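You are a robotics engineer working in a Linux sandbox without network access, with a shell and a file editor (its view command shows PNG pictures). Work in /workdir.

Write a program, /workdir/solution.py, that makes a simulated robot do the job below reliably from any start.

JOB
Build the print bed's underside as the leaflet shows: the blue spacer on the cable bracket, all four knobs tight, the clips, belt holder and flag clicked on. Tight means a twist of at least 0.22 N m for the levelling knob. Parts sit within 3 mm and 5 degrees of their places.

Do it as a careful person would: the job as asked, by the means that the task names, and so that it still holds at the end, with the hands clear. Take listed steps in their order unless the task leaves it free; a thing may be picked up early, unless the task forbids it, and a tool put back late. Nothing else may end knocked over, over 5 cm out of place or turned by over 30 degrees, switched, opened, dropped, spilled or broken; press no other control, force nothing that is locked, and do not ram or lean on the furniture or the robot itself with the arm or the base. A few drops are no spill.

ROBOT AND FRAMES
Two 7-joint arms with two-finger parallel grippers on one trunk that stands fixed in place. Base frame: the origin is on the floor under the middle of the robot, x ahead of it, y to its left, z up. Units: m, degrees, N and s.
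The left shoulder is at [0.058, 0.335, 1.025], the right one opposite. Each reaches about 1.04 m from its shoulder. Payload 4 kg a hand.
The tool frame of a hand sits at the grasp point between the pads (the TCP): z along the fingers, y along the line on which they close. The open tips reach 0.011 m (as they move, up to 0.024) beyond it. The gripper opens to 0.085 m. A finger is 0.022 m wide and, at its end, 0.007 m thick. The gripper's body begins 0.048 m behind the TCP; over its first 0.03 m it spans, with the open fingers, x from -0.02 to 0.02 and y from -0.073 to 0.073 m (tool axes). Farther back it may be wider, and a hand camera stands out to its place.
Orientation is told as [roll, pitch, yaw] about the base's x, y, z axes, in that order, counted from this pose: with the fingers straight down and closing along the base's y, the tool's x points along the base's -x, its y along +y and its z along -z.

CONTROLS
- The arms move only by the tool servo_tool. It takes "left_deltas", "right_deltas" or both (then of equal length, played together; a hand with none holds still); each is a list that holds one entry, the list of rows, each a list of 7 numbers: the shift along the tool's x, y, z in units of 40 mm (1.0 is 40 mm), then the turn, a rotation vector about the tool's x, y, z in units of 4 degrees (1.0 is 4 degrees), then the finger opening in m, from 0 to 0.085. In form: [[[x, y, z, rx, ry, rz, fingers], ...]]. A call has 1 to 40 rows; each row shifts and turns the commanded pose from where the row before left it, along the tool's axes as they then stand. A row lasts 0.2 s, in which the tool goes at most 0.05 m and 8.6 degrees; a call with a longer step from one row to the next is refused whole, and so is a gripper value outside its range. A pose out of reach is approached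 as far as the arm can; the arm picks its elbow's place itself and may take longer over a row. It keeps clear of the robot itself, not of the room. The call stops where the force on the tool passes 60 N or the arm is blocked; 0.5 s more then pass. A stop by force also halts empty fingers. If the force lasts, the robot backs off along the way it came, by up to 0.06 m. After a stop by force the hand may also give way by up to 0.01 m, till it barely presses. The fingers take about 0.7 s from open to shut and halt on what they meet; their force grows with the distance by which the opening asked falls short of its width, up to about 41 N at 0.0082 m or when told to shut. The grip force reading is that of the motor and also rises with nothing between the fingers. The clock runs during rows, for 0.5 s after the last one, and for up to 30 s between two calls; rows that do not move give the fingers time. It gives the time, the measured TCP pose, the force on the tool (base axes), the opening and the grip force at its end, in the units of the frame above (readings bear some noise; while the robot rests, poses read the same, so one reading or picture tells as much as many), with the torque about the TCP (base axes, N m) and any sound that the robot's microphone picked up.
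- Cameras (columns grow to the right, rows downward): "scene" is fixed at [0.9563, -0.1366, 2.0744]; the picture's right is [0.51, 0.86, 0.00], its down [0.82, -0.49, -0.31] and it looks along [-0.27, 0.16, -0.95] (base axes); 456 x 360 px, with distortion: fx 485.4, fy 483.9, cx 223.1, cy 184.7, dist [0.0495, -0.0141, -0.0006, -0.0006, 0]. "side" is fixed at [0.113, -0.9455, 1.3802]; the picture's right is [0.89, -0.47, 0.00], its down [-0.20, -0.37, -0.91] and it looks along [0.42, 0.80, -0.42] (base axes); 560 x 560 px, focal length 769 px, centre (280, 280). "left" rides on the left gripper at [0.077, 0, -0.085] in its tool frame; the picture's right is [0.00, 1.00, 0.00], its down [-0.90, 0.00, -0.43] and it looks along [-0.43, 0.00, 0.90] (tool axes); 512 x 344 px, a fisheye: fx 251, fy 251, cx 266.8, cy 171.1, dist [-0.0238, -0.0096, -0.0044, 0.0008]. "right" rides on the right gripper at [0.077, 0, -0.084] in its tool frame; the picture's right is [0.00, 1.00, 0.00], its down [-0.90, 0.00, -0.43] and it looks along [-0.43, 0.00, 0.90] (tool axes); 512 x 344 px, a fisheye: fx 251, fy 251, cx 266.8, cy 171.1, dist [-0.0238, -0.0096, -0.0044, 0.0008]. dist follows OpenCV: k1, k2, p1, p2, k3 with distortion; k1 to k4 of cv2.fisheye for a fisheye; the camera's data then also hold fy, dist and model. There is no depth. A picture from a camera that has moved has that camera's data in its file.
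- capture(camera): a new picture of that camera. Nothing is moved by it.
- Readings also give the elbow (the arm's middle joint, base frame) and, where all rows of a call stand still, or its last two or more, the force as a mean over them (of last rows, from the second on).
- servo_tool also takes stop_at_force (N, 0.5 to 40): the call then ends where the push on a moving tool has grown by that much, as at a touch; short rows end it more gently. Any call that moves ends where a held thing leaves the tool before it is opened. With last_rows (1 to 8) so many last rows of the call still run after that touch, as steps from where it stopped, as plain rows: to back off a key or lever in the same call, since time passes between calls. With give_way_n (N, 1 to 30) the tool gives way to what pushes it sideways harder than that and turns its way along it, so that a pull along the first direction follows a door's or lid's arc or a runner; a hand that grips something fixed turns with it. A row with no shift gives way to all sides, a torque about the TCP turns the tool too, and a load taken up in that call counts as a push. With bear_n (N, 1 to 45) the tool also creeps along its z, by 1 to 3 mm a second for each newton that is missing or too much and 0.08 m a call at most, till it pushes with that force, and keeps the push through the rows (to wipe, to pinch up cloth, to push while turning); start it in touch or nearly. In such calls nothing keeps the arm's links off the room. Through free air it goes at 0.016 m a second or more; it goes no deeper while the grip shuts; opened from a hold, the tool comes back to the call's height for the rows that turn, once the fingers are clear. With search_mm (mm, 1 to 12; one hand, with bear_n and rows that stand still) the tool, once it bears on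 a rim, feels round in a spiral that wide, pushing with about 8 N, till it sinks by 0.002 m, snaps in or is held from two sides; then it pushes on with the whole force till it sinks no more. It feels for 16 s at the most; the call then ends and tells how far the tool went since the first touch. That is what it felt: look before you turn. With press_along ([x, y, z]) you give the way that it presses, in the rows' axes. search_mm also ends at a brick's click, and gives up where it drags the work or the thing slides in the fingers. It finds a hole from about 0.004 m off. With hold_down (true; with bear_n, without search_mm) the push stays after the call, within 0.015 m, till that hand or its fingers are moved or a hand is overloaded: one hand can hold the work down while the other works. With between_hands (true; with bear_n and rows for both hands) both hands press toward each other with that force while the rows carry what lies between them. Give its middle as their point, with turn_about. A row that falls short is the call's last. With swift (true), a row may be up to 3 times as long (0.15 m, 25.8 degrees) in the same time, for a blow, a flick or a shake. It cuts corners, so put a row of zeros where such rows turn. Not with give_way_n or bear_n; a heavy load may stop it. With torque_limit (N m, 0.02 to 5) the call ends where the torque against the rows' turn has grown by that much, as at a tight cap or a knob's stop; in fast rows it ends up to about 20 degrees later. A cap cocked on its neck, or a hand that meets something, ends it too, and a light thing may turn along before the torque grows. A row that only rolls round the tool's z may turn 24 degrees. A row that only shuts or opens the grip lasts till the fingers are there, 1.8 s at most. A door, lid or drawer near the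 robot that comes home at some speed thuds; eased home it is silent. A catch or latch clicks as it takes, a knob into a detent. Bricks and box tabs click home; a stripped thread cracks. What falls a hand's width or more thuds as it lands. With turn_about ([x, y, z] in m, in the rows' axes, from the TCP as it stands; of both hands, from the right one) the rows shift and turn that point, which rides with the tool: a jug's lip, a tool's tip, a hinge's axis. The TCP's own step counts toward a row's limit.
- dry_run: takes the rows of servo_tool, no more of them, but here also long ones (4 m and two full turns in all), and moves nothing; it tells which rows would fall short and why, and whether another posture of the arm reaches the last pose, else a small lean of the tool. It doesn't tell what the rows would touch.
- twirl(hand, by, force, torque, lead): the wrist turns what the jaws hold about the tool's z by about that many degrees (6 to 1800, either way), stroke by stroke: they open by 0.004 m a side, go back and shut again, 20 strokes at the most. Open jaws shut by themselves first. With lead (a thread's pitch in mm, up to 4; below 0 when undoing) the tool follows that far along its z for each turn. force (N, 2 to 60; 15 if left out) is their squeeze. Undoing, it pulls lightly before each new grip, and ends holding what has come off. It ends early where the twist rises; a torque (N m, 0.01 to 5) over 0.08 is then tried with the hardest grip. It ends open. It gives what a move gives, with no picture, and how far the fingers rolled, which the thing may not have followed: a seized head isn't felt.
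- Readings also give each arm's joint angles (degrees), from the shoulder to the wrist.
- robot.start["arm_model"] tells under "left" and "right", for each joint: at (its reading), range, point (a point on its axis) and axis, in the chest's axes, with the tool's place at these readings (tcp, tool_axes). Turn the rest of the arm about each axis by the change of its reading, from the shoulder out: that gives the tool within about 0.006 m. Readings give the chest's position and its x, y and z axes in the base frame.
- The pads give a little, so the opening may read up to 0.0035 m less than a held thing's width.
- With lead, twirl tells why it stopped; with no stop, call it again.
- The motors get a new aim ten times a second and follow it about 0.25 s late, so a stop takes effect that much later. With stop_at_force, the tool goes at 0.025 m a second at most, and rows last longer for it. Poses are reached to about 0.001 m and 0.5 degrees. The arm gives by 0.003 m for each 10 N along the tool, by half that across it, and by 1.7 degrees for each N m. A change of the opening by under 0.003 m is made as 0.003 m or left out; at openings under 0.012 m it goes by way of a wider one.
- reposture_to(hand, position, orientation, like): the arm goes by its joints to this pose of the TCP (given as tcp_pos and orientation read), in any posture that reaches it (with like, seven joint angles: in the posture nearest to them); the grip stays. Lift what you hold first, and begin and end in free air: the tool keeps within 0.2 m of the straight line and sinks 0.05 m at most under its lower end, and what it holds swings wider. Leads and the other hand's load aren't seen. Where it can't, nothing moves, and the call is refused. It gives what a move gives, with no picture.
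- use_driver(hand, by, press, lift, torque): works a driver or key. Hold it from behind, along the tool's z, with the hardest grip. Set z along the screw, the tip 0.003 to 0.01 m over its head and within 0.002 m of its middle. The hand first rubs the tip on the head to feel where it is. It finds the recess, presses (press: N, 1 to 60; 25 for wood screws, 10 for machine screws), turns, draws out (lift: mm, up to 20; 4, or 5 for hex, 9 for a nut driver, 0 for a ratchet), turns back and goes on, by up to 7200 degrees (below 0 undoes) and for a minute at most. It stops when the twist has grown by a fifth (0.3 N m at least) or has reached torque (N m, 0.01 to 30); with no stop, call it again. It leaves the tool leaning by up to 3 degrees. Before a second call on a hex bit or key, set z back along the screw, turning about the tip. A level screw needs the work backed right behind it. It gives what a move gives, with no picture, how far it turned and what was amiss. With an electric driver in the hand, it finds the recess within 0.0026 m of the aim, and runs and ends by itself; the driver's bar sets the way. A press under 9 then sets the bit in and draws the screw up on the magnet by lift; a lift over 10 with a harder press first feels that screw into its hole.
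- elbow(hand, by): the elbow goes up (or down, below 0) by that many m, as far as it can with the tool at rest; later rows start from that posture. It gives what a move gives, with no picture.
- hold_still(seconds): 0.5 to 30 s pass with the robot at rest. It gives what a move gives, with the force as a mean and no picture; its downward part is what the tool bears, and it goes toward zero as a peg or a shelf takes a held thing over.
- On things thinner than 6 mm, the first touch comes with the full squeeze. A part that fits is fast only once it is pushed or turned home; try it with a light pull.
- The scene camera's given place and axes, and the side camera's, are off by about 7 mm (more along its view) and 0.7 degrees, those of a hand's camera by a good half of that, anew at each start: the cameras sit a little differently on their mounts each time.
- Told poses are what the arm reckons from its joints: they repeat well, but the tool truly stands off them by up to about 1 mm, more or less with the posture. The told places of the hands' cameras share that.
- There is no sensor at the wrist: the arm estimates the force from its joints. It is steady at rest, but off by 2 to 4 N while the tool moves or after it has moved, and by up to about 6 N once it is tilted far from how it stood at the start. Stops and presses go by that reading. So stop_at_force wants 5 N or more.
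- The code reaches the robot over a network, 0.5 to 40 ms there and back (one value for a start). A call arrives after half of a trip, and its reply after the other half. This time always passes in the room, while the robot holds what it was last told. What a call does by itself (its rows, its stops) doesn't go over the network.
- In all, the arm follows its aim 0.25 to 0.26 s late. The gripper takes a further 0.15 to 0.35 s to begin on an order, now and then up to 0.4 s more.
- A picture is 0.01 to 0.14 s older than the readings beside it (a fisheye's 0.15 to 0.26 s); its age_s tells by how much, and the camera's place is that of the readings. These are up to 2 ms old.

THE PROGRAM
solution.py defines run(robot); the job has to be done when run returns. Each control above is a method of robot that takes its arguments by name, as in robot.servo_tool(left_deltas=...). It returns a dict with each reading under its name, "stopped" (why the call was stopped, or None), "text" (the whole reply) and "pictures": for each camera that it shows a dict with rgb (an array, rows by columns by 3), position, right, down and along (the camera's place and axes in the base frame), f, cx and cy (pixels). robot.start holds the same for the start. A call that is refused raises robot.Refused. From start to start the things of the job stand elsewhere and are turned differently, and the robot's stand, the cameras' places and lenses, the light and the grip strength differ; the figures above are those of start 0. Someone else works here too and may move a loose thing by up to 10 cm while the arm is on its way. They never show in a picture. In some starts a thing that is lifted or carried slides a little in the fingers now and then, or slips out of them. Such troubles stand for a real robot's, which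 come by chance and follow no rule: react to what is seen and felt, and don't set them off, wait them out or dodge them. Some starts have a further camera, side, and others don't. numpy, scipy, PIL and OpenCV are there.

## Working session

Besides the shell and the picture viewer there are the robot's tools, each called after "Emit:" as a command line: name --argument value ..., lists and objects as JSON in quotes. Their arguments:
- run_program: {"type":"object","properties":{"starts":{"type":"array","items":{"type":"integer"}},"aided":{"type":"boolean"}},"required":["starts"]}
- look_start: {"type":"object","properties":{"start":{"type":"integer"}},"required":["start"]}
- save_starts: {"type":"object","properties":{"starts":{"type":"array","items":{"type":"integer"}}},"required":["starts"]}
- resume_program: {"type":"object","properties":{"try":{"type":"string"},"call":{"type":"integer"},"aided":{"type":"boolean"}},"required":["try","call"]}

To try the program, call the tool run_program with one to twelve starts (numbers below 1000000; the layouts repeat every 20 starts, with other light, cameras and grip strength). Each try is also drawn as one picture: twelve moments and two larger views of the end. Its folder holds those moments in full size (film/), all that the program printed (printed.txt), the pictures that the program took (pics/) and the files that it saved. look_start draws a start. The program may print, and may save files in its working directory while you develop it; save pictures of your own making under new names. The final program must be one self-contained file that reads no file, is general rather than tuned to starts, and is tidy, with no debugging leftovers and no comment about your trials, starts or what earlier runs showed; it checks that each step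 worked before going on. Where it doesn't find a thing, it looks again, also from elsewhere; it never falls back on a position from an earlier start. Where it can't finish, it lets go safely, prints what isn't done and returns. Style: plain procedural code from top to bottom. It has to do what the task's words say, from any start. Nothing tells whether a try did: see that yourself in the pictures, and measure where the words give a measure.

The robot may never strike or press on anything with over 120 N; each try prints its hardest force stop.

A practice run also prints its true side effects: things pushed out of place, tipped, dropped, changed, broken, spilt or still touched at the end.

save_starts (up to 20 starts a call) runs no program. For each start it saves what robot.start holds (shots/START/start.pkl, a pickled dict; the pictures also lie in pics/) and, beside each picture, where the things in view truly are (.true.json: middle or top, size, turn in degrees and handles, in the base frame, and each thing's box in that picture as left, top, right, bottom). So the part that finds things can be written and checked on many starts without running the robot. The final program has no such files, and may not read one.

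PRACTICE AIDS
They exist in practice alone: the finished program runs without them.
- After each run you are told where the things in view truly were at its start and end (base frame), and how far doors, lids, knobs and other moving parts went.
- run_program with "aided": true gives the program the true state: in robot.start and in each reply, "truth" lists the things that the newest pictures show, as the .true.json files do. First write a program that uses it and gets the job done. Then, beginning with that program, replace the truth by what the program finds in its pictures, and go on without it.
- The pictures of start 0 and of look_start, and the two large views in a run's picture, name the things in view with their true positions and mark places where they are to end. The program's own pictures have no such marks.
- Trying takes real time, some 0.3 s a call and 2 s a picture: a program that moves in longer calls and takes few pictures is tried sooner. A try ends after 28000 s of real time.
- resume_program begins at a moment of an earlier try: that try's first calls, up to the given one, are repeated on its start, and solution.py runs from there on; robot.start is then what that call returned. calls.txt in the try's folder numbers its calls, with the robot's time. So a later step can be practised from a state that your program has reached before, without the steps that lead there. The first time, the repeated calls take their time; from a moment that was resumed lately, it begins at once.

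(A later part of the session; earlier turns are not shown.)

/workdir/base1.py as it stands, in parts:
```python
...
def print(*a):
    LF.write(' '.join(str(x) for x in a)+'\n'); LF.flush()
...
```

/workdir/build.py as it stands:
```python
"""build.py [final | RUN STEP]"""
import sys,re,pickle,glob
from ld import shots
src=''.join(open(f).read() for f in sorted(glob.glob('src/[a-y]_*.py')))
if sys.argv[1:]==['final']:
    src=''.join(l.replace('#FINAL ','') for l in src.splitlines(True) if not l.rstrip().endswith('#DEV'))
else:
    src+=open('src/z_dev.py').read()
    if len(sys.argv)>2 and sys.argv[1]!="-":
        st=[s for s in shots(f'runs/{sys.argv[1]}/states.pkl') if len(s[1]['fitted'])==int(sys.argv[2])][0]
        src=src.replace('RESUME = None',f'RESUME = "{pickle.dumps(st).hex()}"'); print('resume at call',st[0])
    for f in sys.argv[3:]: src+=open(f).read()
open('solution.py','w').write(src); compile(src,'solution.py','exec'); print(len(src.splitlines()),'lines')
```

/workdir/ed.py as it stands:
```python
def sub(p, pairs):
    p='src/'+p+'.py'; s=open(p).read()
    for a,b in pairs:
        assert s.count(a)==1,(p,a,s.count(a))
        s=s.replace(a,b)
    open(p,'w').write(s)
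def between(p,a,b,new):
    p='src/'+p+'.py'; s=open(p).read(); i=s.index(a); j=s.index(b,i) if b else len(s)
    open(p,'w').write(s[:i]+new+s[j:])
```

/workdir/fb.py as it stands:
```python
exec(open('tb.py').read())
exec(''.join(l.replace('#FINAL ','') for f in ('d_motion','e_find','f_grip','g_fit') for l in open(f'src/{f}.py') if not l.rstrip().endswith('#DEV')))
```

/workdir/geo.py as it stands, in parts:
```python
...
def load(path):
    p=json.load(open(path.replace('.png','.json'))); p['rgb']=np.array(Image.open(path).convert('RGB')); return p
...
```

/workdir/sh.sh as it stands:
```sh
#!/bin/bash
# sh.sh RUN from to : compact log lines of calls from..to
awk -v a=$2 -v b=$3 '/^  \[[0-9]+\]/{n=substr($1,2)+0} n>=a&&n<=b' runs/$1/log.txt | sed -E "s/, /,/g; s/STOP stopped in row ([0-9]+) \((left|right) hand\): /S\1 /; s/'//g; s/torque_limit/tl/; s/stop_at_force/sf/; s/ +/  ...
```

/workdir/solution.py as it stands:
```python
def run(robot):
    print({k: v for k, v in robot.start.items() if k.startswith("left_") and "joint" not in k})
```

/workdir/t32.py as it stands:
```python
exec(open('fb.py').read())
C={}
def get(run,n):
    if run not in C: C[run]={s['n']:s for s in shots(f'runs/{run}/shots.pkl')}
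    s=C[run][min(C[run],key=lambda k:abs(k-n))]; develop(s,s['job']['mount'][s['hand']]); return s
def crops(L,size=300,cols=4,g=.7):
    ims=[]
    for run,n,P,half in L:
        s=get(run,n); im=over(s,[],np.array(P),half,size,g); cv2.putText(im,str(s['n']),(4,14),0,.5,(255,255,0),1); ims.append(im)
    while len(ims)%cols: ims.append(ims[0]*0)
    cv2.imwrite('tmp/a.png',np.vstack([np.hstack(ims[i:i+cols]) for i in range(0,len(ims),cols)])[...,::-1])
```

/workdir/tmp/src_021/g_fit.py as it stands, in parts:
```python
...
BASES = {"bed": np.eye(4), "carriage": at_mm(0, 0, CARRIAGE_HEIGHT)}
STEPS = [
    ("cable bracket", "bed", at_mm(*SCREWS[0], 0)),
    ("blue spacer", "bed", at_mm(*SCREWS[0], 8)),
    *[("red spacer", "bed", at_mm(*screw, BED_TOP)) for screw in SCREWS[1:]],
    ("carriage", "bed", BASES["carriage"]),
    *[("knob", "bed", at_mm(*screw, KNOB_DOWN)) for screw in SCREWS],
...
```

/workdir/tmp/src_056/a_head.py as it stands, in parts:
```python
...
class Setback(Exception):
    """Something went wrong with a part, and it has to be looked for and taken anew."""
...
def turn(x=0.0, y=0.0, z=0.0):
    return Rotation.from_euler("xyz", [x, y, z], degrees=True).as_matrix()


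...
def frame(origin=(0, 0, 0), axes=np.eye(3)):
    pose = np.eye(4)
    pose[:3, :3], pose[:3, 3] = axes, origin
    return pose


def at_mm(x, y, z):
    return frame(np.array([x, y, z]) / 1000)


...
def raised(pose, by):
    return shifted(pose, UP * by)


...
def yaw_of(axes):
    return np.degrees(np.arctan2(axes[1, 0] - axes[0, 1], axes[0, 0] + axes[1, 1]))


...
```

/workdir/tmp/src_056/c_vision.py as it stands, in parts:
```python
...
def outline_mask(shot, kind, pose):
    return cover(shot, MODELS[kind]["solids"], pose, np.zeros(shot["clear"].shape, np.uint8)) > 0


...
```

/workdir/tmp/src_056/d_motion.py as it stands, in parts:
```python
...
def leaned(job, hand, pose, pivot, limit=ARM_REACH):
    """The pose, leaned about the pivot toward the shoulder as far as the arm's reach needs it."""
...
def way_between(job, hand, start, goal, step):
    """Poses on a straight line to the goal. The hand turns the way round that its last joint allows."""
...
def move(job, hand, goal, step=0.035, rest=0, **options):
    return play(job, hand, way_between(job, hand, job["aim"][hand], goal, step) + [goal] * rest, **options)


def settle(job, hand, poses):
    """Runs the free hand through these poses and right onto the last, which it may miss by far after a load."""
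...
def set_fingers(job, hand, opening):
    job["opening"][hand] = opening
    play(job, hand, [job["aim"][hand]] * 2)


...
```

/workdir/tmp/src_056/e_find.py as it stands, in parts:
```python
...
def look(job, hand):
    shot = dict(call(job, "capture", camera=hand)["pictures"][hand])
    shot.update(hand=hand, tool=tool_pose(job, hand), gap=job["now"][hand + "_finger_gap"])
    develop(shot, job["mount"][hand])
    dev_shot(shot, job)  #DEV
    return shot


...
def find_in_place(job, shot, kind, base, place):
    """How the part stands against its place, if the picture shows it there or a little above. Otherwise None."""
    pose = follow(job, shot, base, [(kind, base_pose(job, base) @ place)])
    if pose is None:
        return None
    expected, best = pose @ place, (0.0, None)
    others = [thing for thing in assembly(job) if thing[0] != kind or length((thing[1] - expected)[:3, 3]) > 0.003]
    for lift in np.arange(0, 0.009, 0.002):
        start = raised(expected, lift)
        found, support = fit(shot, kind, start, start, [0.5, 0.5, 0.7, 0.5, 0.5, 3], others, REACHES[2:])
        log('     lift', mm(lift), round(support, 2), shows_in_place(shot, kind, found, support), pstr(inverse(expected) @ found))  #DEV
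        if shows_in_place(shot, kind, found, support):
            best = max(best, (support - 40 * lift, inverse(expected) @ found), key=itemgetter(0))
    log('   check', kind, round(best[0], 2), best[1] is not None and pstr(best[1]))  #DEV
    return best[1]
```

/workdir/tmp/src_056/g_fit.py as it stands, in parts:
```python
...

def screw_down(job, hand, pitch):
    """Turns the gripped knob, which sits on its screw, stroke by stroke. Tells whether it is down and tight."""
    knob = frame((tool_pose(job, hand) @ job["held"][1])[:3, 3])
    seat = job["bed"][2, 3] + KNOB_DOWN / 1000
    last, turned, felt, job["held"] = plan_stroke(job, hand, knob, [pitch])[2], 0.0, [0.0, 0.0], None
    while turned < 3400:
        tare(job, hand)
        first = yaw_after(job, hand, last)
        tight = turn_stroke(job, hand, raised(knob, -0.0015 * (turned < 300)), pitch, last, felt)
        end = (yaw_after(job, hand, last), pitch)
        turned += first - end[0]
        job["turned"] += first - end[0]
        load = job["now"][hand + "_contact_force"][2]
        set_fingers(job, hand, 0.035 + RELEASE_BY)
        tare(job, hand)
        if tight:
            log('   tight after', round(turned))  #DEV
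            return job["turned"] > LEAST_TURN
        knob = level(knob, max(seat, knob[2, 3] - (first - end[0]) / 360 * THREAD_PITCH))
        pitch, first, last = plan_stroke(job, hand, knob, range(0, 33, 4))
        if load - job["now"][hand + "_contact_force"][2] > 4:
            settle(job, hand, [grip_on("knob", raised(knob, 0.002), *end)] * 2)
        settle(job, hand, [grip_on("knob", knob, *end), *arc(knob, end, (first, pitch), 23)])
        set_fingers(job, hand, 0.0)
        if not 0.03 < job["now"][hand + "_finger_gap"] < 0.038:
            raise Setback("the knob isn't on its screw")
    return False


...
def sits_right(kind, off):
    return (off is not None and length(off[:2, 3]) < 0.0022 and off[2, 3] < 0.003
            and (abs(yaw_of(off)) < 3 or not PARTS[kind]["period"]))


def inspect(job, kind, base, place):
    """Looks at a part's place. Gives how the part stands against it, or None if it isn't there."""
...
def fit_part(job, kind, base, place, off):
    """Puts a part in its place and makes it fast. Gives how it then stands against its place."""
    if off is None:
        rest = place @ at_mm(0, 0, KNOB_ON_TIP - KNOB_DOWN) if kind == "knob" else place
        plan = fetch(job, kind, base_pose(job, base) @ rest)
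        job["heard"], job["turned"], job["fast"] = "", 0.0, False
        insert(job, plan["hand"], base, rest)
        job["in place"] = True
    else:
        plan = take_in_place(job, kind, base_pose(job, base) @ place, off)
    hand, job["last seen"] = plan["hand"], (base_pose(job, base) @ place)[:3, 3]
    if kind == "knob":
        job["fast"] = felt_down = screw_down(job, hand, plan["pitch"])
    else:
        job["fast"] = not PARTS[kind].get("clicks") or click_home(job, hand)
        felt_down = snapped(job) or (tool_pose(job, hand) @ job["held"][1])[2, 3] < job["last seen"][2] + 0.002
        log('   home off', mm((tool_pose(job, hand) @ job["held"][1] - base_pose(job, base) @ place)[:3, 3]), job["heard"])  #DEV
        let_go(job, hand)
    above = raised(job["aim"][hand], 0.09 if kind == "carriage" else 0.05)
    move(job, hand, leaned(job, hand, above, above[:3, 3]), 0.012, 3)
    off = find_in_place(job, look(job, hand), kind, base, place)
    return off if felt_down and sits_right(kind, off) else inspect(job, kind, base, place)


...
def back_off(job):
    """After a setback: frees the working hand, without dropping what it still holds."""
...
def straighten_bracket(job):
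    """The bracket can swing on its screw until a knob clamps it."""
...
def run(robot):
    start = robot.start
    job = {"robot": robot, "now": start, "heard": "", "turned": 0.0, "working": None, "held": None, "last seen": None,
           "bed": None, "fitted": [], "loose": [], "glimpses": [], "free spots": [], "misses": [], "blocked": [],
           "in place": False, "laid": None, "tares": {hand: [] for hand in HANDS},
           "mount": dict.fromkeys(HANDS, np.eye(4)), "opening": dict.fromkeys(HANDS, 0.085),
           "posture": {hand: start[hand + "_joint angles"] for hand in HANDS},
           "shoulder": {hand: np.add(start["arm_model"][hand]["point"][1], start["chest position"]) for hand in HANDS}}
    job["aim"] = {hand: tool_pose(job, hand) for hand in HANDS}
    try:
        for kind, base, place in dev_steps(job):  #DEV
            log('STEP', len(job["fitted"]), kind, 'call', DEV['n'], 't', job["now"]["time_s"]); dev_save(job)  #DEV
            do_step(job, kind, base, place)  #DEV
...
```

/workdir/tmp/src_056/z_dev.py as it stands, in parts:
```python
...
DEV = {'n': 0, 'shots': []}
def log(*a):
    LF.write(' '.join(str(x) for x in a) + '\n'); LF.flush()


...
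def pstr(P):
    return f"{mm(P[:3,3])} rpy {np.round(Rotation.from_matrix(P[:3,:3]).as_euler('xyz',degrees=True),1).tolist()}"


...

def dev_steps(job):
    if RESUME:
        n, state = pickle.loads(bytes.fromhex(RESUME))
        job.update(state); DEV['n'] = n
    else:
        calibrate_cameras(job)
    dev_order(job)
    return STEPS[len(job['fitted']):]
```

```bash
cd /workdir; sed -n 122,181p src/g_fit.py | grep -v "#DEV"; grep -n '"cable bracket": \[\|"knob": ' -A1 src/b_models.py | cut -c1-220 | head -12
```

```text
def plan_stroke(job, hand, knob, pitches):
    """The lean and the first and last yaw of a long clockwise stroke that the arm can make round the knob."""
    yaws = np.sort(heading_of(knob[:3, 3] - job["shoulder"][hand]) + SIDE[hand] * np.arange(40, 281, 4))[::-1]
    strokes = []
    for pitch in pitches:
        run = []
        for yaw in yaws:
            run = run + [yaw] if reachable(job, hand, grip_on("knob", knob, yaw, pitch)) else []
            if run:
                first = run[max(0, len(run) - 56)]
                strokes.append((first - yaw - 3 * abs(pitch), pitch, first, yaw))
    if not strokes:
        raise Setback("the hand doesn't reach round the knob")
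    return max(strokes)[1:]


def arc(knob, start, end, step):
    """The grips round the knob from one yaw and pitch to another."""
    span = length(np.subtract(end, start))
    count = int(span / (8.4 if start[1] or end[1] else step)) + 1
    return [grip_on("knob", knob, yaw, pitch) for yaw, pitch in np.linspace(start, end, count + 1)[1:]]


def yaw_after(job, hand, last):
    return last + (yaw_of(tool_pose(job, hand)[:3, :3] @ FINGERS_DOWN) - last + 60) % 360 - 60


def tare(job, hand):
    """Notes the torque that is read while the hand twists nothing."""
    job["tares"][hand] = job["tares"][hand][-23:] + [job["now"][hand + "_torque"][2]]


def turn_stroke(job, hand, knob, pitch, last, felt):
    """Turns the gripped knob clockwise, to the stroke's end or until it is tight. Tells whether it is.

    The list felt holds the twists since the last stop by torque. At such a stop the reading is useless,
    so the twist is then read off short plain steps.
    """
    for _ in range(40):
        yaw = yaw_after(job, hand, last)
        if yaw - last < 3:
            break
        if len(felt) < 2 or max(felt[-2:]) > SNUG:
            stopped = play(job, hand, arc(knob, (yaw, pitch), (max(last, yaw - 7), pitch), 4))
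        else:
            stopped = play(job, hand, arc(knob, (yaw, pitch), (last, pitch), 12), torque_limit=0.35)
        if "crack" in job["heard"]:
            raise GiveUp("a knob's thread has stripped")
        if job["now"][hand + "_finger_gap"] < 0.03:
            raise Setback("the fingers slipped off it")
        if stopped:
            felt.clear()
        else:
            felt.append(job["now"][hand + "_torque"][2] - np.median(job["tares"][hand]))
        if any(len(felt) >= count and np.mean(felt[-count:]) > least for count, least in TIGHT.items()):
            return True
    return False


108:    "cable bracket": [box((-10, 42), (-10, 10), 4, 7.7), box((16.2, 42), (-10, 10), 0, 4), disc(2.6, 7.7, 7.7)]
109-                     + [box((20.4, 42), (5 * side, 10 * side), 7.7, 17.6) for side in BOTH],
--
113:    "knob": [disc(17.5, 6.2, 16), disc(6, 0, 6.2), disc(2.85, 16, 16), disc(4.3, 16, 16)],
114-    "bearing": [disc(9.45, -14.4, 14.4, pose=frame((0, 0, 9.5), turn(y=90)))]
--
132:    "knob": {"colour": "red", "period": 0, "width": 35, "low": 3, "entry": 1.8},
133-    "bearing": {"colour": "pale", "period": 180, "across": 90, "width": 29, "low": 5.5, "entry": 6.5},
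--
142:    "cable bracket": [((0, 0), 360), ((90, 0), 360), ((-90, 0), 360), ((180, 0), 360)],
143-    "blue spacer": [((0, 0), 1), ((90, 0), 180)],
--
```

```bash
cd /workdir && grep -n "LEAST_TURN =" src/*.py; python - <<'EOF'
from ed import *
sub('g_fit',[
('''def screw_down(job, hand, pitch):''','''def mind_bracket(job, hand, knob):
    """Turning the first knob may shake the bracket round. Shortly before it clamps it, that can still be put right."""
    job["bracket minded"] = True
    off = find_in_place(job, look(job, hand), *STEPS[0])
    if off is not None and abs(yaw_of(off)) > 3:
        job["loose"].append(("knob", knob, 0.0))
        straighten_bracket(job)
        raise Setback("the cable bracket had to be straightened first")


def screw_down(job, hand, pitch):'''),
('''(first, pitch), 23)])
''','''(first, pitch), 23)])
        if job["turned"] > NEARLY_DOWN and not job["bracket minded"]:
            mind_bracket(job, hand, knob)
'''),
('''"in place": False, "laid": None, ''','''"in place": False, "laid": None, "bracket minded": False, ''')])
import re
s=open('src/g_fit.py').read()
l=re.search(r'LEAST_TURN = .*\n',s)[0]
col=l.index('#')
s=s.replace(l,l+'NEARLY_DOWN = 1800'.ljust(col)+'# degrees after which a knob has one or two strokes to go\n')
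open('src/g_fit.py','w').write(s)
import pickle,numpy as np
S,mount,bed=pickle.load(open('tmp/s_056_start196.pkl','rb'))
open('o10.py','w').write(f'''def dev_steps(job):
    job['mount'] = {{'left': np.array({mount['left'].tolist()}), 'right': np.array({mount['right'].tolist()})}}
    job['bed'] = frame((0.689, 0.074, 0.749), turn(z=-0.3))
    job['fitted'] = [(a, BASES[b] @ p) for a, b, p in STEPS[:6]]
    job['working'], job['turned'], job['in place'], job['width'] = 'left', 2100.0, True, 0.035
    job['posture'] = {{'left': [-27.6, 19.5, -65.9, 88.2, 17.8, 83.9, 141.0], 'right': [-11.5, 16.6, -46.3, 85.4, 12.1, 82.9, 145.0]}}
    job['tares']['left'] = [0.0] * 20
    set_fingers(job, 'left', 0.044)
    try:
        mind_bracket(job, 'left', job['bed'] @ STEPS[6][2])
    except Setback as e:
        print(e)
        back_off(job)
        off = inspect(job, *STEPS[6])
        if off is not None:
            print(sits_right('knob', fit_part(job, *STEPS[6], off)), job['fast'])
    return []
''')
EOF
python build.py - - o10.py
```

```text
src/g_fit.py:117:LEAST_TURN = 1500           # a knob that resists sooner has met something and isn't down
2079 lines
```

Emit:
resume_program --try "056_start196" --call 195

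```text
start 196: the program ran to its end; ended at 402 s after 3 calls; force stops 0; side effects: none; picture: runs/058_start196/film.png
truly, at the start (base frame, m): cable bracket middle [0.827, 0.209, 0.758], turned -180.0 degrees; short bed spacer middle [0.777, 0.225, 0.756], turned -90.0 degrees; long bed spacer middle [0.73, 0.225, 0.758], turned -90.0 degrees; long bed spacer middle [0.683, 0.225, 0.758], turned -90.0 degrees; long bed spacer middle [0.636, 0.225, 0.758], turned -90.0 degrees; bed carriage middle [0.715, 0.363, 0.767], turned -90.0 degrees; linear bearing middle [0.769, -0.213, 0.76], turned -90.0 degrees; linear bearing middle [0.769, -0.273, 0.76], turned -90.0 degrees; linear bearing middle [0.701, -0.273, 0.76], turned -90.0 degrees; levelling knob middle [0.771, -0.073, 0.757], turned -90.0 degrees; levelling knob middle [0.771, -0.143, 0.757], turned -90.0 degrees; levelling knob middle [0.701, -0.073, 0.757], turned -90.0 degrees; levelling knob middle [0.701, -0.143, 0.757], turned -90.0 degrees; bearing clip middle [0.637, -0.202, 0.762], turned -90.0 degrees; bearing clip middle [0.637, -0.272, 0.762], turned -90.0 degrees; bearing clip middle [0.701, -0.212, 0.762], turned -90.0 degrees
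truly, at the end (base frame, m): cable bracket middle [0.781, 0.148, 0.758], turned -95.0 degrees; short bed spacer middle [0.765, 0.149, 0.764], turned -95.0 degrees; long bed spacer middle [0.614, 0.0, 0.762], turned -108.0 degrees; long bed spacer middle [0.615, 0.15, 0.762], turned -87.0 degrees; long bed spacer middle [0.764, -0.001, 0.762], turned -108.0 degrees; bed carriage middle [0.689, 0.074, 0.777], turned -90.0 degrees; linear bearing middle [0.769, -0.213, 0.76], turned -90.0 degrees; linear bearing middle [0.769, -0.273, 0.76], turned -90.0 degrees; linear bearing middle [0.701, -0.273, 0.76], turned -90.0 degrees; levelling knob middle [0.771, -0.073, 0.757], turned -90.0 degrees; levelling knob middle [0.771, -0.143, 0.757], turned -90.0 degrees; levelling knob middle [0.764, 0.149, 0.783], turned 19.0 degrees; levelling knob middle [0.701, -0.143, 0.757], turned -90.0 degrees; bearing clip middle [0.637, -0.202, 0.762], turned -90.0 degrees; bearing clip middle [0.637, -0.272, 0.762], turned -90.0 degrees; bearing clip middle [0.701, -0.212, 0.762], turned -90.0 degrees
Not fitted: knob, knob, knob, knob, bearing, bearing, bearing, clip, clip, clip, belt holder, flag
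```

```bash
cd /workdir && ./sh.sh 058_start196 0 70 125 | grep -v "lift\|shot" | head -75
```

```text
 [1] t396.1 l 2 [761.8,144.7,802.8] [0.0,7.8,-122.9] F [0.0,0.6,-0.6] Tz 0.14 g 44.4 0.1 q7 -78 
 follow bed 0.29 [689.3,72.7,749.3] rpy [-0.0,-0.0,-0.2]
 [3] t402.2 l 27 [427.6,444.2,1026.1] [0.0,-4.9,54.8] F [0.1,0.3,-0.6] Tz 0.06 g 44.4 0.1 q7 114 
```

```bash
cd /workdir && python - <<'EOF'
from ed import *
sub('g_fit',[
('''def mind_bracket(job, hand, knob):''','''def look_from_above(job, hand, height):
    above = raised(job["aim"][hand], height)
    move(job, hand, leaned(job, hand, above, above[:3, 3]), 0.012, 3)
    return look(job, hand)


def mind_bracket(job, hand, knob):'''),
('''    job["bracket minded"] = True
    off = find_in_place(job, look(job, hand), *STEPS[0])
''','''    job["bracket minded"], grip = True, job["aim"][hand]
    off = find_in_place(job, look_from_above(job, hand, 0.05), *STEPS[0])
    log('   minding', off is not None and pstr(off))  #DEV
'''),
('''had to be straightened first")
''','''had to be straightened first")
    settle(job, hand, way_between(job, hand, job["aim"][hand], grip, 0.006) + [grip])
'''),
('''    above = raised(job["aim"][hand], 0.09 if kind == "carriage" else 0.05)
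    move(job, hand, leaned(job, hand, above, above[:3, 3]), 0.012, 3)
    off = find_in_place(job, look(job, hand), kind, base, place)
''','''    off = find_in_place(job, look_from_above(job, hand, 0.09 if kind == "carriage" else 0.05), kind, base, place)
''')])
EOF
python build.py - - o10.py
```

```text
2085 lines
```

Emit:
resume_program --try "056_start196" --call 195

```text
start 196: the program ran to its end; ended at 407 s after 5 calls; force stops 0; side effects: none; picture: runs/059_start196/film.png
truly, at the start (base frame, m): cable bracket middle [0.827, 0.209, 0.758], turned -180.0 degrees; short bed spacer middle [0.777, 0.225, 0.756], turned -90.0 degrees; long bed spacer middle [0.73, 0.225, 0.758], turned -90.0 degrees; long bed spacer middle [0.683, 0.225, 0.758], turned -90.0 degrees; long bed spacer middle [0.636, 0.225, 0.758], turned -90.0 degrees; bed carriage middle [0.715, 0.363, 0.767], turned -90.0 degrees; linear bearing middle [0.769, -0.213, 0.76], turned -90.0 degrees; linear bearing middle [0.769, -0.273, 0.76], turned -90.0 degrees; linear bearing middle [0.701, -0.273, 0.76], turned -90.0 degrees; levelling knob middle [0.771, -0.073, 0.757], turned -90.0 degrees; levelling knob middle [0.771, -0.143, 0.757], turned -90.0 degrees; levelling knob middle [0.701, -0.073, 0.757], turned -90.0 degrees; levelling knob middle [0.701, -0.143, 0.757], turned -90.0 degrees; bearing clip middle [0.637, -0.202, 0.762], turned -90.0 degrees; bearing clip middle [0.637, -0.272, 0.762], turned -90.0 degrees; bearing clip middle [0.701, -0.212, 0.762], turned -90.0 degrees
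truly, at the end (base frame, m): cable bracket middle [0.781, 0.148, 0.758], turned -95.0 degrees; short bed spacer middle [0.765, 0.149, 0.764], turned -95.0 degrees; long bed spacer middle [0.614, 0.0, 0.762], turned -108.0 degrees; long bed spacer middle [0.615, 0.15, 0.762], turned -87.0 degrees; long bed spacer middle [0.764, -0.001, 0.762], turned -108.0 degrees; bed carriage middle [0.689, 0.074, 0.777], turned -90.0 degrees; linear bearing middle [0.769, -0.213, 0.76], turned -90.0 degrees; linear bearing middle [0.769, -0.273, 0.76], turned -90.0 degrees; linear bearing middle [0.701, -0.273, 0.76], turned -90.0 degrees; levelling knob middle [0.771, -0.073, 0.757], turned -90.0 degrees; levelling knob middle [0.771, -0.143, 0.757], turned -90.0 degrees; levelling knob middle [0.764, 0.149, 0.783], turned 19.0 degrees; levelling knob middle [0.701, -0.143, 0.757], turned -90.0 degrees; bearing clip middle [0.637, -0.202, 0.762], turned -90.0 degrees; bearing clip middle [0.637, -0.272, 0.762], turned -90.0 degrees; bearing clip middle [0.701, -0.212, 0.762], turned -90.0 degrees
Not fitted: knob, knob, knob, knob, bearing, bearing, bearing, clip, clip, clip, belt holder, flag
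```

```bash
cd /workdir && ./sh.sh 059_start196 0 70 125 | grep -v "lift\|shot\|follow" | head -60
```

```text
 [1] t396.1 l 2 [761.8,144.7,802.8] [0.0,7.8,-122.9] F [0.0,0.6,-0.6] Tz 0.14 g 44.4 0.1 q7 -78 
 [2] t398.2 l 8 [761.9,145.3,853.0] [0.8,7.9,-122.8] F [0.7,-0.2,-0.5] Tz 0.05 g 44.4 0.2 q7 -77 
 check cable bracket 0.0 False
 minding False
 [4] t400.9 l 10 [761.3,144.4,802.6] [0.1,7.9,-122.9] F [-0.8,1.4,-2.0] Tz 0.05 g 44.4 0.1 q7 -79 
 [5] t407.0 l 27 [426.9,444.3,1026.4] [0.1,-5.2,55.0] F [-0.5,-0.2,0.6] Tz -0.06 g 44.4 0.1 q7 114 
```

```bash
cd /workdir && grep -E "lift|follow" runs/059_start196/log.txt | cut -c1-100; python - <<'EOF'
from t32 import *
s=get('059_start196',3); cv2.imwrite('tmp/a.png',s['rgb'][...,::-1])
EOF
```

```text
   follow bed 0.66 [688.3, 72.8, 749.2] rpy [-0.0, -0.0, -0.4]
     lift 0.0 0.62 False [0.4, 0.7, -0.4] rpy [-0.2, 0.1, -4.6]
     lift 2.0 0.6 False [0.3, 0.9, 1.3] rpy [-0.3, 0.2, -4.3]
     lift 4.0 0.57 False [0.2, 1.1, 3.1] rpy [-0.4, 0.2, -3.7]
     lift 6.0 0.49 False [0.1, 1.0, 5.1] rpy [-0.3, 0.2, -2.7]
     lift 8.0 0.4 False [-0.1, 0.7, 7.3] rpy [-0.2, 0.1, -1.2]
```

View /workdir/tmp/a.png

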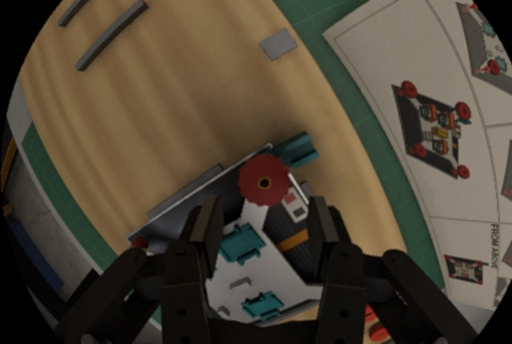

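```bash
cd /workdir && python - <<'EOF'
from ed import *
sub('g_fit',[
('''    off = find_in_place(job, look_from_above(job, hand, 0.05), *STEPS[0])
    log('   minding', off is not None and pstr(off))  #DEV
    if off is not None and abs(yaw_of(off)) > 3:
        job["loose"].append(("knob", knob, 0.0))
        straighten_bracket(job)
        raise Setback("the cable bracket had to be straightened first")
''','''    job["fitted"].append(("knob", at_mm(*SCREWS[0], KNOB_DOWN)))      # it hides half of the bracket
    try:
        off = find_in_place(job, look_from_above(job, hand, 0.05), *STEPS[0])
        log('   minding', off is not None and pstr(off))  #DEV
        if off is not None and abs(yaw_of(off)) > 3:
            straighten_bracket(job)
            raise Setback("the cable bracket had to be straightened first")
    finally:
        job["fitted"].pop()
'''),
('def mind_bracket(job, hand, knob):','def mind_bracket(job, hand):'),
('            mind_bracket(job, hand, knob)','            mind_bracket(job, hand)')])
sub('e_find',[('''    for lift in np.arange(0, 0.009, 0.002):
''','''    knobs = [outline_mask(shot, *thing) for thing in others if thing[0] == "knob"]
    shot = {**shot, "clear": shot["clear"] & ~np.any(knobs, axis=0)}
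    for lift in np.arange(0, 0.009, 0.002):
''')])
s=open('o10.py').read().replace("mind_bracket(job, 'left', job['bed'] @ STEPS[6][2])","mind_bracket(job, 'left')"); open('o10.py','w').write(s)
EOF
python build.py - - o10.py
```

```text
2090 lines
```

Emit:
resume_program --try "056_start196" --call 195

```text
start 196: the program ran to its end; ended at 501 s after 61 calls; force stops 0; side effects: none; picture: runs/060_start196/film.png
truly, at the start (base frame, m): cable bracket middle [0.827, 0.209, 0.758], turned -180.0 degrees; short bed spacer middle [0.777, 0.225, 0.756], turned -90.0 degrees; long bed spacer middle [0.73, 0.225, 0.758], turned -90.0 degrees; long bed spacer middle [0.683, 0.225, 0.758], turned -90.0 degrees; long bed spacer middle [0.636, 0.225, 0.758], turned -90.0 degrees; bed carriage middle [0.715, 0.363, 0.767], turned -90.0 degrees; linear bearing middle [0.769, -0.213, 0.76], turned -90.0 degrees; linear bearing middle [0.769, -0.273, 0.76], turned -90.0 degrees; linear bearing middle [0.701, -0.273, 0.76], turned -90.0 degrees; levelling knob middle [0.771, -0.073, 0.757], turned -90.0 degrees; levelling knob middle [0.771, -0.143, 0.757], turned -90.0 degrees; levelling knob middle [0.701, -0.073, 0.757], turned -90.0 degrees; levelling knob middle [0.701, -0.143, 0.757], turned -90.0 degrees; bearing clip middle [0.637, -0.202, 0.762], turned -90.0 degrees; bearing clip middle [0.637, -0.272, 0.762], turned -90.0 degrees; bearing clip middle [0.701, -0.212, 0.762], turned -90.0 degrees
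truly, at the end (base frame, m): cable bracket middle [0.779, 0.15, 0.758], turned -92.0 degrees; short bed spacer middle [0.762, 0.151, 0.764], turned -96.0 degrees; long bed spacer middle [0.612, 0.001, 0.762], turned -108.0 degrees; long bed spacer middle [0.613, 0.151, 0.762], turned -87.0 degrees; long bed spacer middle [0.762, 0.001, 0.762], turned -108.0 degrees; bed carriage middle [0.687, 0.075, 0.777], turned -90.0 degrees; linear bearing middle [0.768, -0.212, 0.76], turned -90.0 degrees; linear bearing middle [0.768, -0.272, 0.76], turned -90.0 degrees; linear bearing middle [0.7, -0.272, 0.76], turned -90.0 degrees; levelling knob middle [0.769, -0.072, 0.757], turned -90.0 degrees; levelling knob middle [0.77, -0.142, 0.757], turned -90.0 degrees; levelling knob middle [0.762, 0.151, 0.783], turned -97.0 degrees; levelling knob middle [0.7, -0.142, 0.757], turned -90.0 degrees; bearing clip middle [0.636, -0.202, 0.762], turned -90.0 degrees; bearing clip middle [0.636, -0.272, 0.762], turned -90.0 degrees; bearing clip middle [0.7, -0.211, 0.762], turned -90.0 degrees
the cable bracket had to be straightened first
True True
Not fitted: knob, knob, knob, knob, bearing, bearing, bearing, clip, clip, clip, belt holder, flag
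```

```bash
cd /workdir && ./sh.sh 060_start196 0 70 120 | grep -v "lift\|shot\|follow" | head -64
```

```text
 [1] t396.1 l 2 [761.8,144.7,802.8] [0.0,7.8,-122.9] F [0.0,0.6,-0.6] Tz 0.14 g 44.4 0.1 q7 -78 
 [2] t398.2 l 8 [761.9,145.3,853.0] [0.8,7.9,-122.8] F [0.7,-0.2,-0.5] Tz 0.05 g 44.4 0.2 q7 -77 
 check cable bracket 0.7 [0.4,0.4,-0.3] rpy [-0.2,0.1,-4.0]
 minding [0.4,0.4,-0.3] rpy [-0.2,0.1,-4.0]
 [4] t404.9 l 30 [765.1,144.3,847.4] [-0.1,-5.6,15.4] F [0.1,1.4,-0.6] Tz 0.0 g 44.4 0.1 q7 140 
 [5] t406.6 l 2 [765.0,144.3,847.3] [-0.1,-5.6,15.4] F [0.1,1.5,-0.7] Tz 0.0 g 85.1 0.1 q7 140 
 check cable bracket 0.0 False
 [7] t410.0 l 13 [770.4,137.9,846.6] [-7.7,-0.5,105.7] F [-0.6,0.3,-2.0] Tz 0.0 g 85.1 0.0 q7 50 
 [8] t410.9 l 2 [770.4,137.9,846.9] [-7.7,-0.5,105.7] F [-0.7,0.3,-2.0] Tz 0.0 g 85.1 0.1 q7 51 
 check cable bracket 0.75 [0.3,0.3,-0.1] rpy [0.1,0.2,-3.7]
 [10] t414.6 l 14 [788.3,148.8,807.4] [5.1,7.8,176.2] F [0.1,0.8,-0.6] Tz 0.15 g 37.6 0.1 q7 -13 
 [11] t416.5 l 7 {sf: 10} [788.3,148.2,779.2] [4.9,8.2,176.1] F [0.2,1.1,0.6] Tz 0.13 g 37.6 0.1 q7 -14 
 [12] t418.0 l 2 [789.6,146.9,780.7] [4.3,8.0,175.9] F [4.0,-3.2,-1.1] Tz 0.01 g 21.6 43.2 q7 -14 
 [13] t418.9 l 2 {sf: 10} [789.1,148.6,780.7] [4.4,8.1,178.4] F [4.2,-1.4,-0.1] Tz -0.5 g 21.6 44.0 q7 -16 
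 home off [-0.2,-0.4,0.1] 
 [14] t419.9 l 2 [789.1,150.2,781.4] [5.0,7.9,179.6] F [-0.8,0.6,-0.6] Tz 0.02 g 32.8 0.0 q7 -17 
 [15] t422.0 l 8 [788.6,150.8,831.9] [5.0,8.0,179.7] F [0.9,1.1,-0.9] Tz -0.03 g 32.8 0.0 q7 -17 
 check cable bracket 0.0 False
 [17] t427.5 l 24 [764.5,147.0,846.9] [-0.7,-5.4,16.0] F [0.5,0.4,0.2] Tz 0.02 g 32.8 0.0 q7 139 
 [18] t429.2 l 2 [764.5,147.0,846.9] [-0.7,-5.4,16.0] F [0.5,0.5,0.2] Tz 0.02 g 85.1 0.1 q7 139 
 check cable bracket 0.0 False
 [20] t432.6 l 13 [769.1,140.5,846.4] [-7.4,-0.8,106.0] F [0.1,-0.3,0.4] Tz 0.07 g 85.1 0.2 q7 51 
 [21] t433.5 l 2 [769.1,140.5,846.7] [-7.4,-0.8,106.0] F [0.1,-0.3,0.4] Tz 0.07 g 85.1 0.0 q7 51 
 check cable bracket 0.17 [0.8,0.3,4.4] rpy [-0.2,0.1,-1.2]
 [23] t436.9 l 13 [763.4,146.9,846.2] [-0.3,-5.4,15.7] F [0.3,0.4,-1.2] Tz 0.0 g 85.1 0.1 q7 139 
 [24] t437.8 l 2 [763.4,146.8,846.3] [-0.3,-5.4,15.8] F [0.3,0.3,-1.2] Tz 0.0 g 85.1 0.0 q7 139 
 check cable bracket 0.0 False
 [26] t441.2 l 13 [769.4,139.9,847.1] [-7.2,-0.7,106.0] F [0.7,0.7,0.9] Tz 0.0 g 85.1 0.0 q7 50 
 [27] t442.1 l 2 [769.5,139.9,847.3] [-7.2,-0.7,105.9] F [0.8,0.7,0.9] Tz 0.0 g 85.1 0.0 q7 50 
 check cable bracket 0.76 [0.5,-0.0,-0.3] rpy [0.2,0.2,-5.0]
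 [29] t445.5 l 13 [787.3,150.0,807.4] [5.1,8.1,175.6] F [-0.8,1.2,-0.3] Tz 0.13 g 38.1 0.1 q7 -13 
 [30] t447.4 l 7 {sf: 10} [787.6,150.4,779.2] [5.1,8.0,175.6] F [0.5,0.4,0.4] Tz 0.09 g 38.1 0.1 q7 -13 
 [31] t449.0 l 2 [788.7,148.4,780.4] [4.3,7.9,175.6] F [4.7,-1.8,-0.8] Tz -0.1 g 20.9 43.9 q7 -13 
 [32] t450.0 l 2 {sf: 10} [788.1,151.3,780.4] [4.3,7.8,-179.3] F [3.7,-3.4,0.2] Tz 0.11 g 20.9 43.5 q7 -18 
 home off [-0.3,-0.6,0.2] 
 [33] t451.4 l 2 [788.4,152.7,781.3] [5.3,8.2,-179.2] F [0.4,-1.0,-0.7] Tz 0.02 g 31.7 0.1 q7 -18 
 [34] t453.5 l 8 [787.6,152.8,831.7] [5.3,8.2,-179.2] F [-0.8,-1.3,-1.4] Tz -0.1 g 31.7 0.1 q7 -18 
 check cable bracket 0.74 [0.3,-0.1,-0.1] rpy [0.2,0.1,-1.3]
 [36] t459.2 l 25 [764.3,146.3,845.9] [-0.2,-5.0,15.6] F [-0.7,0.5,-0.3] Tz -0.02 g 31.7 0.1 q7 140 
 [37] t460.9 l 2 [764.4,146.4,845.9] [-0.2,-5.0,15.6] F [-0.7,0.5,-0.3] Tz -0.02 g 85.1 0.0 q7 140 
 check cable bracket 0.0 False
 [39] t464.3 l 13 [768.4,140.9,845.6] [-7.1,-0.6,106.2] F [1.0,0.2,1.2] Tz -0.02 g 85.1 0.1 q7 50 
 [40] t465.2 l 2 [768.5,140.9,846.0] [-7.2,-0.6,106.1] F [0.3,-0.4,1.2] Tz -0.03 g 85.1 0.0 q7 50 
 check cable bracket 0.75 [0.5,0.0,-0.3] rpy [0.2,0.2,-1.4]
 [42] t468.6 l 13 [748.9,147.4,868.4] [0.0,-5.1,15.2] F [0.8,0.8,-0.2] Tz 0.08 g 85.1 0.0 q7 138 
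 [43] t469.6 l 2 [749.0,147.3,868.6] [0.0,-5.1,15.3] F [0.8,0.8,-0.2] Tz 0.07 g 85.1 0.1 q7 138 
 check knob 0.62 [-0.2,0.1,-0.0] rpy [0.0,0.1,0.1]
 [45] t473.8 l 17 [760.5,151.8,829.5] [-0.3,3.9,106.0] F [0.2,1.8,0.9] Tz 0.05 g 53.2 0.1 q7 55 
 [46] t475.7 l 7 {sf: 10} [760.5,151.6,801.9] [0.1,4.0,106.0] F [0.5,1.1,0.9] Tz 0.07 g 53.2 0.1 q7 55 
 [47] t477.2 l 2 [760.8,151.7,801.9] [0.1,4.0,106.0] F [0.4,1.5,1.0] Tz 0.02 g 36.1 43.5 q7 55 
 [48] t478.1 l 2 {tl: 0.35} [761.1,151.8,801.8] [0.1,4.0,93.3] F [-0.5,0.3,3.3] Tz 0.06 g 36.1 43.7 q7 68 
 [49] t479.4 l 2 [760.5,152.1,800.2] [0.1,4.0,93.3] F [1.1,1.2,-0.4] Tz 0.12 g 44.4 0.0 q7 68 
 [50] t484.1 l 20 [758.8,147.8,800.4] [0.1,8.0,-114.7] F [0.8,1.0,0.0] Tz 0.16 g 44.4 0.1 q7 -85 
 [51] t485.9 l 2 [759.7,147.4,801.7] [0.2,8.2,-114.7] F [3.2,0.0,0.7] Tz 0.08 g 35.2 43.0 q7 -85 
 [52] t489.9 l 20 {tl: 0.35} [758.9,152.0,801.1] [-0.2,8.3,138.9] F [0.3,1.0,0.8] Tz -0.16 g 34.8 42.3 q7 19 S14 TQ
 [53] t490.6 l 1 [759.2,152.0,801.1] [-0.2,8.3,132.7] F [2.2,0.4,1.1] Tz 0.39 g 34.8 41.6 q7 25 
 [54] t491.4 l 1 [760.1,152.6,801.4] [-0.2,8.0,126.6] F [2.7,-2.7,-0.1] Tz 0.54 g 34.8 42.0 q7 32 
 [55] t492.1 l 1 [760.2,153.0,801.3] [-0.1,8.2,120.5] F [2.6,-2.3,1.7] Tz 0.38 g 34.8 42.1 q7 39 
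 [56] t492.8 l 1 [760.2,153.2,801.5] [-0.1,8.0,114.0] F [2.1,-1.7,1.1] Tz 0.59 g 34.8 42.1 q7 46 
 felt [0.39,0.54,0.38,0.59] tare 0.0
 [57] t494.5 l 2 [760.1,153.4,801.4] [-0.1,8.1,114.0] F [-0.3,0.5,-0.3] Tz -0.1 g 43.6 0.1 q7 46 
 tight after 144
 [58] t496.7 l 8 [759.4,154.1,850.5] [0.4,8.0,113.0] F [-0.5,1.2,-0.5] Tz -0.06 g 43.6 0.1 q7 48 
 check knob 0.55 [0.2,-0.1,-0.1] rpy [0.1,-0.0,0.1]
```

```bash
cd /workdir && python build.py final && python lint.py | grep -v "unused local"; wc -l solution.py; diff tmp/final_056.py solution.py
```

```text
1973 lines
unused globals ['SCREW_TOP', 'make_model', 'run']
long lines []
1973 solution.py
1254a1255,1256
>     knobs = [outline_mask(shot, *thing) for thing in others if thing[0] == "knob"]
>     shot = {**shot, "clear": shot["clear"] & ~np.any(knobs, axis=0)}
1713a1716
> NEARLY_DOWN = 1800          # degrees after which a knob has one or two strokes to go
1776a1780,1799
> def look_from_above(job, hand, height):
>     above = raised(job["aim"][hand], height)
>     move(job, hand, leaned(job, hand, above, above[:3, 3]), 0.012, 3)
>     return look(job, hand)
> 
> 
> def mind_bracket(job, hand):
>     """Turning the first knob may shake the bracket round. Shortly before it clamps it, that can still be put right."""
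>     job["bracket minded"], grip = True, job["aim"][hand]
>     job["fitted"].append(("knob", at_mm(*SCREWS[0], KNOB_DOWN)))      # it hides half of the bracket
>     try:
>         off = find_in_place(job, look_from_above(job, hand, 0.05), *STEPS[0])
>         if off is not None and abs(yaw_of(off)) > 3:
>             straighten_bracket(job)
>             raise Setback("the cable bracket had to be straightened first")
>     finally:
>         job["fitted"].pop()
>     settle(job, hand, way_between(job, hand, job["aim"][hand], grip, 0.006) + [grip])
> 
> 
1798a1822,1823
>         if job["turned"] > NEARLY_DOWN and not job["bracket minded"]:
>             mind_bracket(job, hand)
1857,1859c1882
<     above = raised(job["aim"][hand], 0.09 if kind == "carriage" else 0.05)
<     move(job, hand, leaned(job, hand, above, above[:3, 3]), 0.012, 3)
<     off = find_in_place(job, look(job, hand), kind, base, place)
---
>     off = find_in_place(job, look_from_above(job, hand, 0.09 if kind == "carriage" else 0.05), kind, base, place)
1931c1954
<            "in place": False, "laid": None, "tares": {hand: [] for hand in HANDS},
---
>            "in place": False, "laid": None, "bracket minded": False, "tares": {hand: [] for hand in HANDS},
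```

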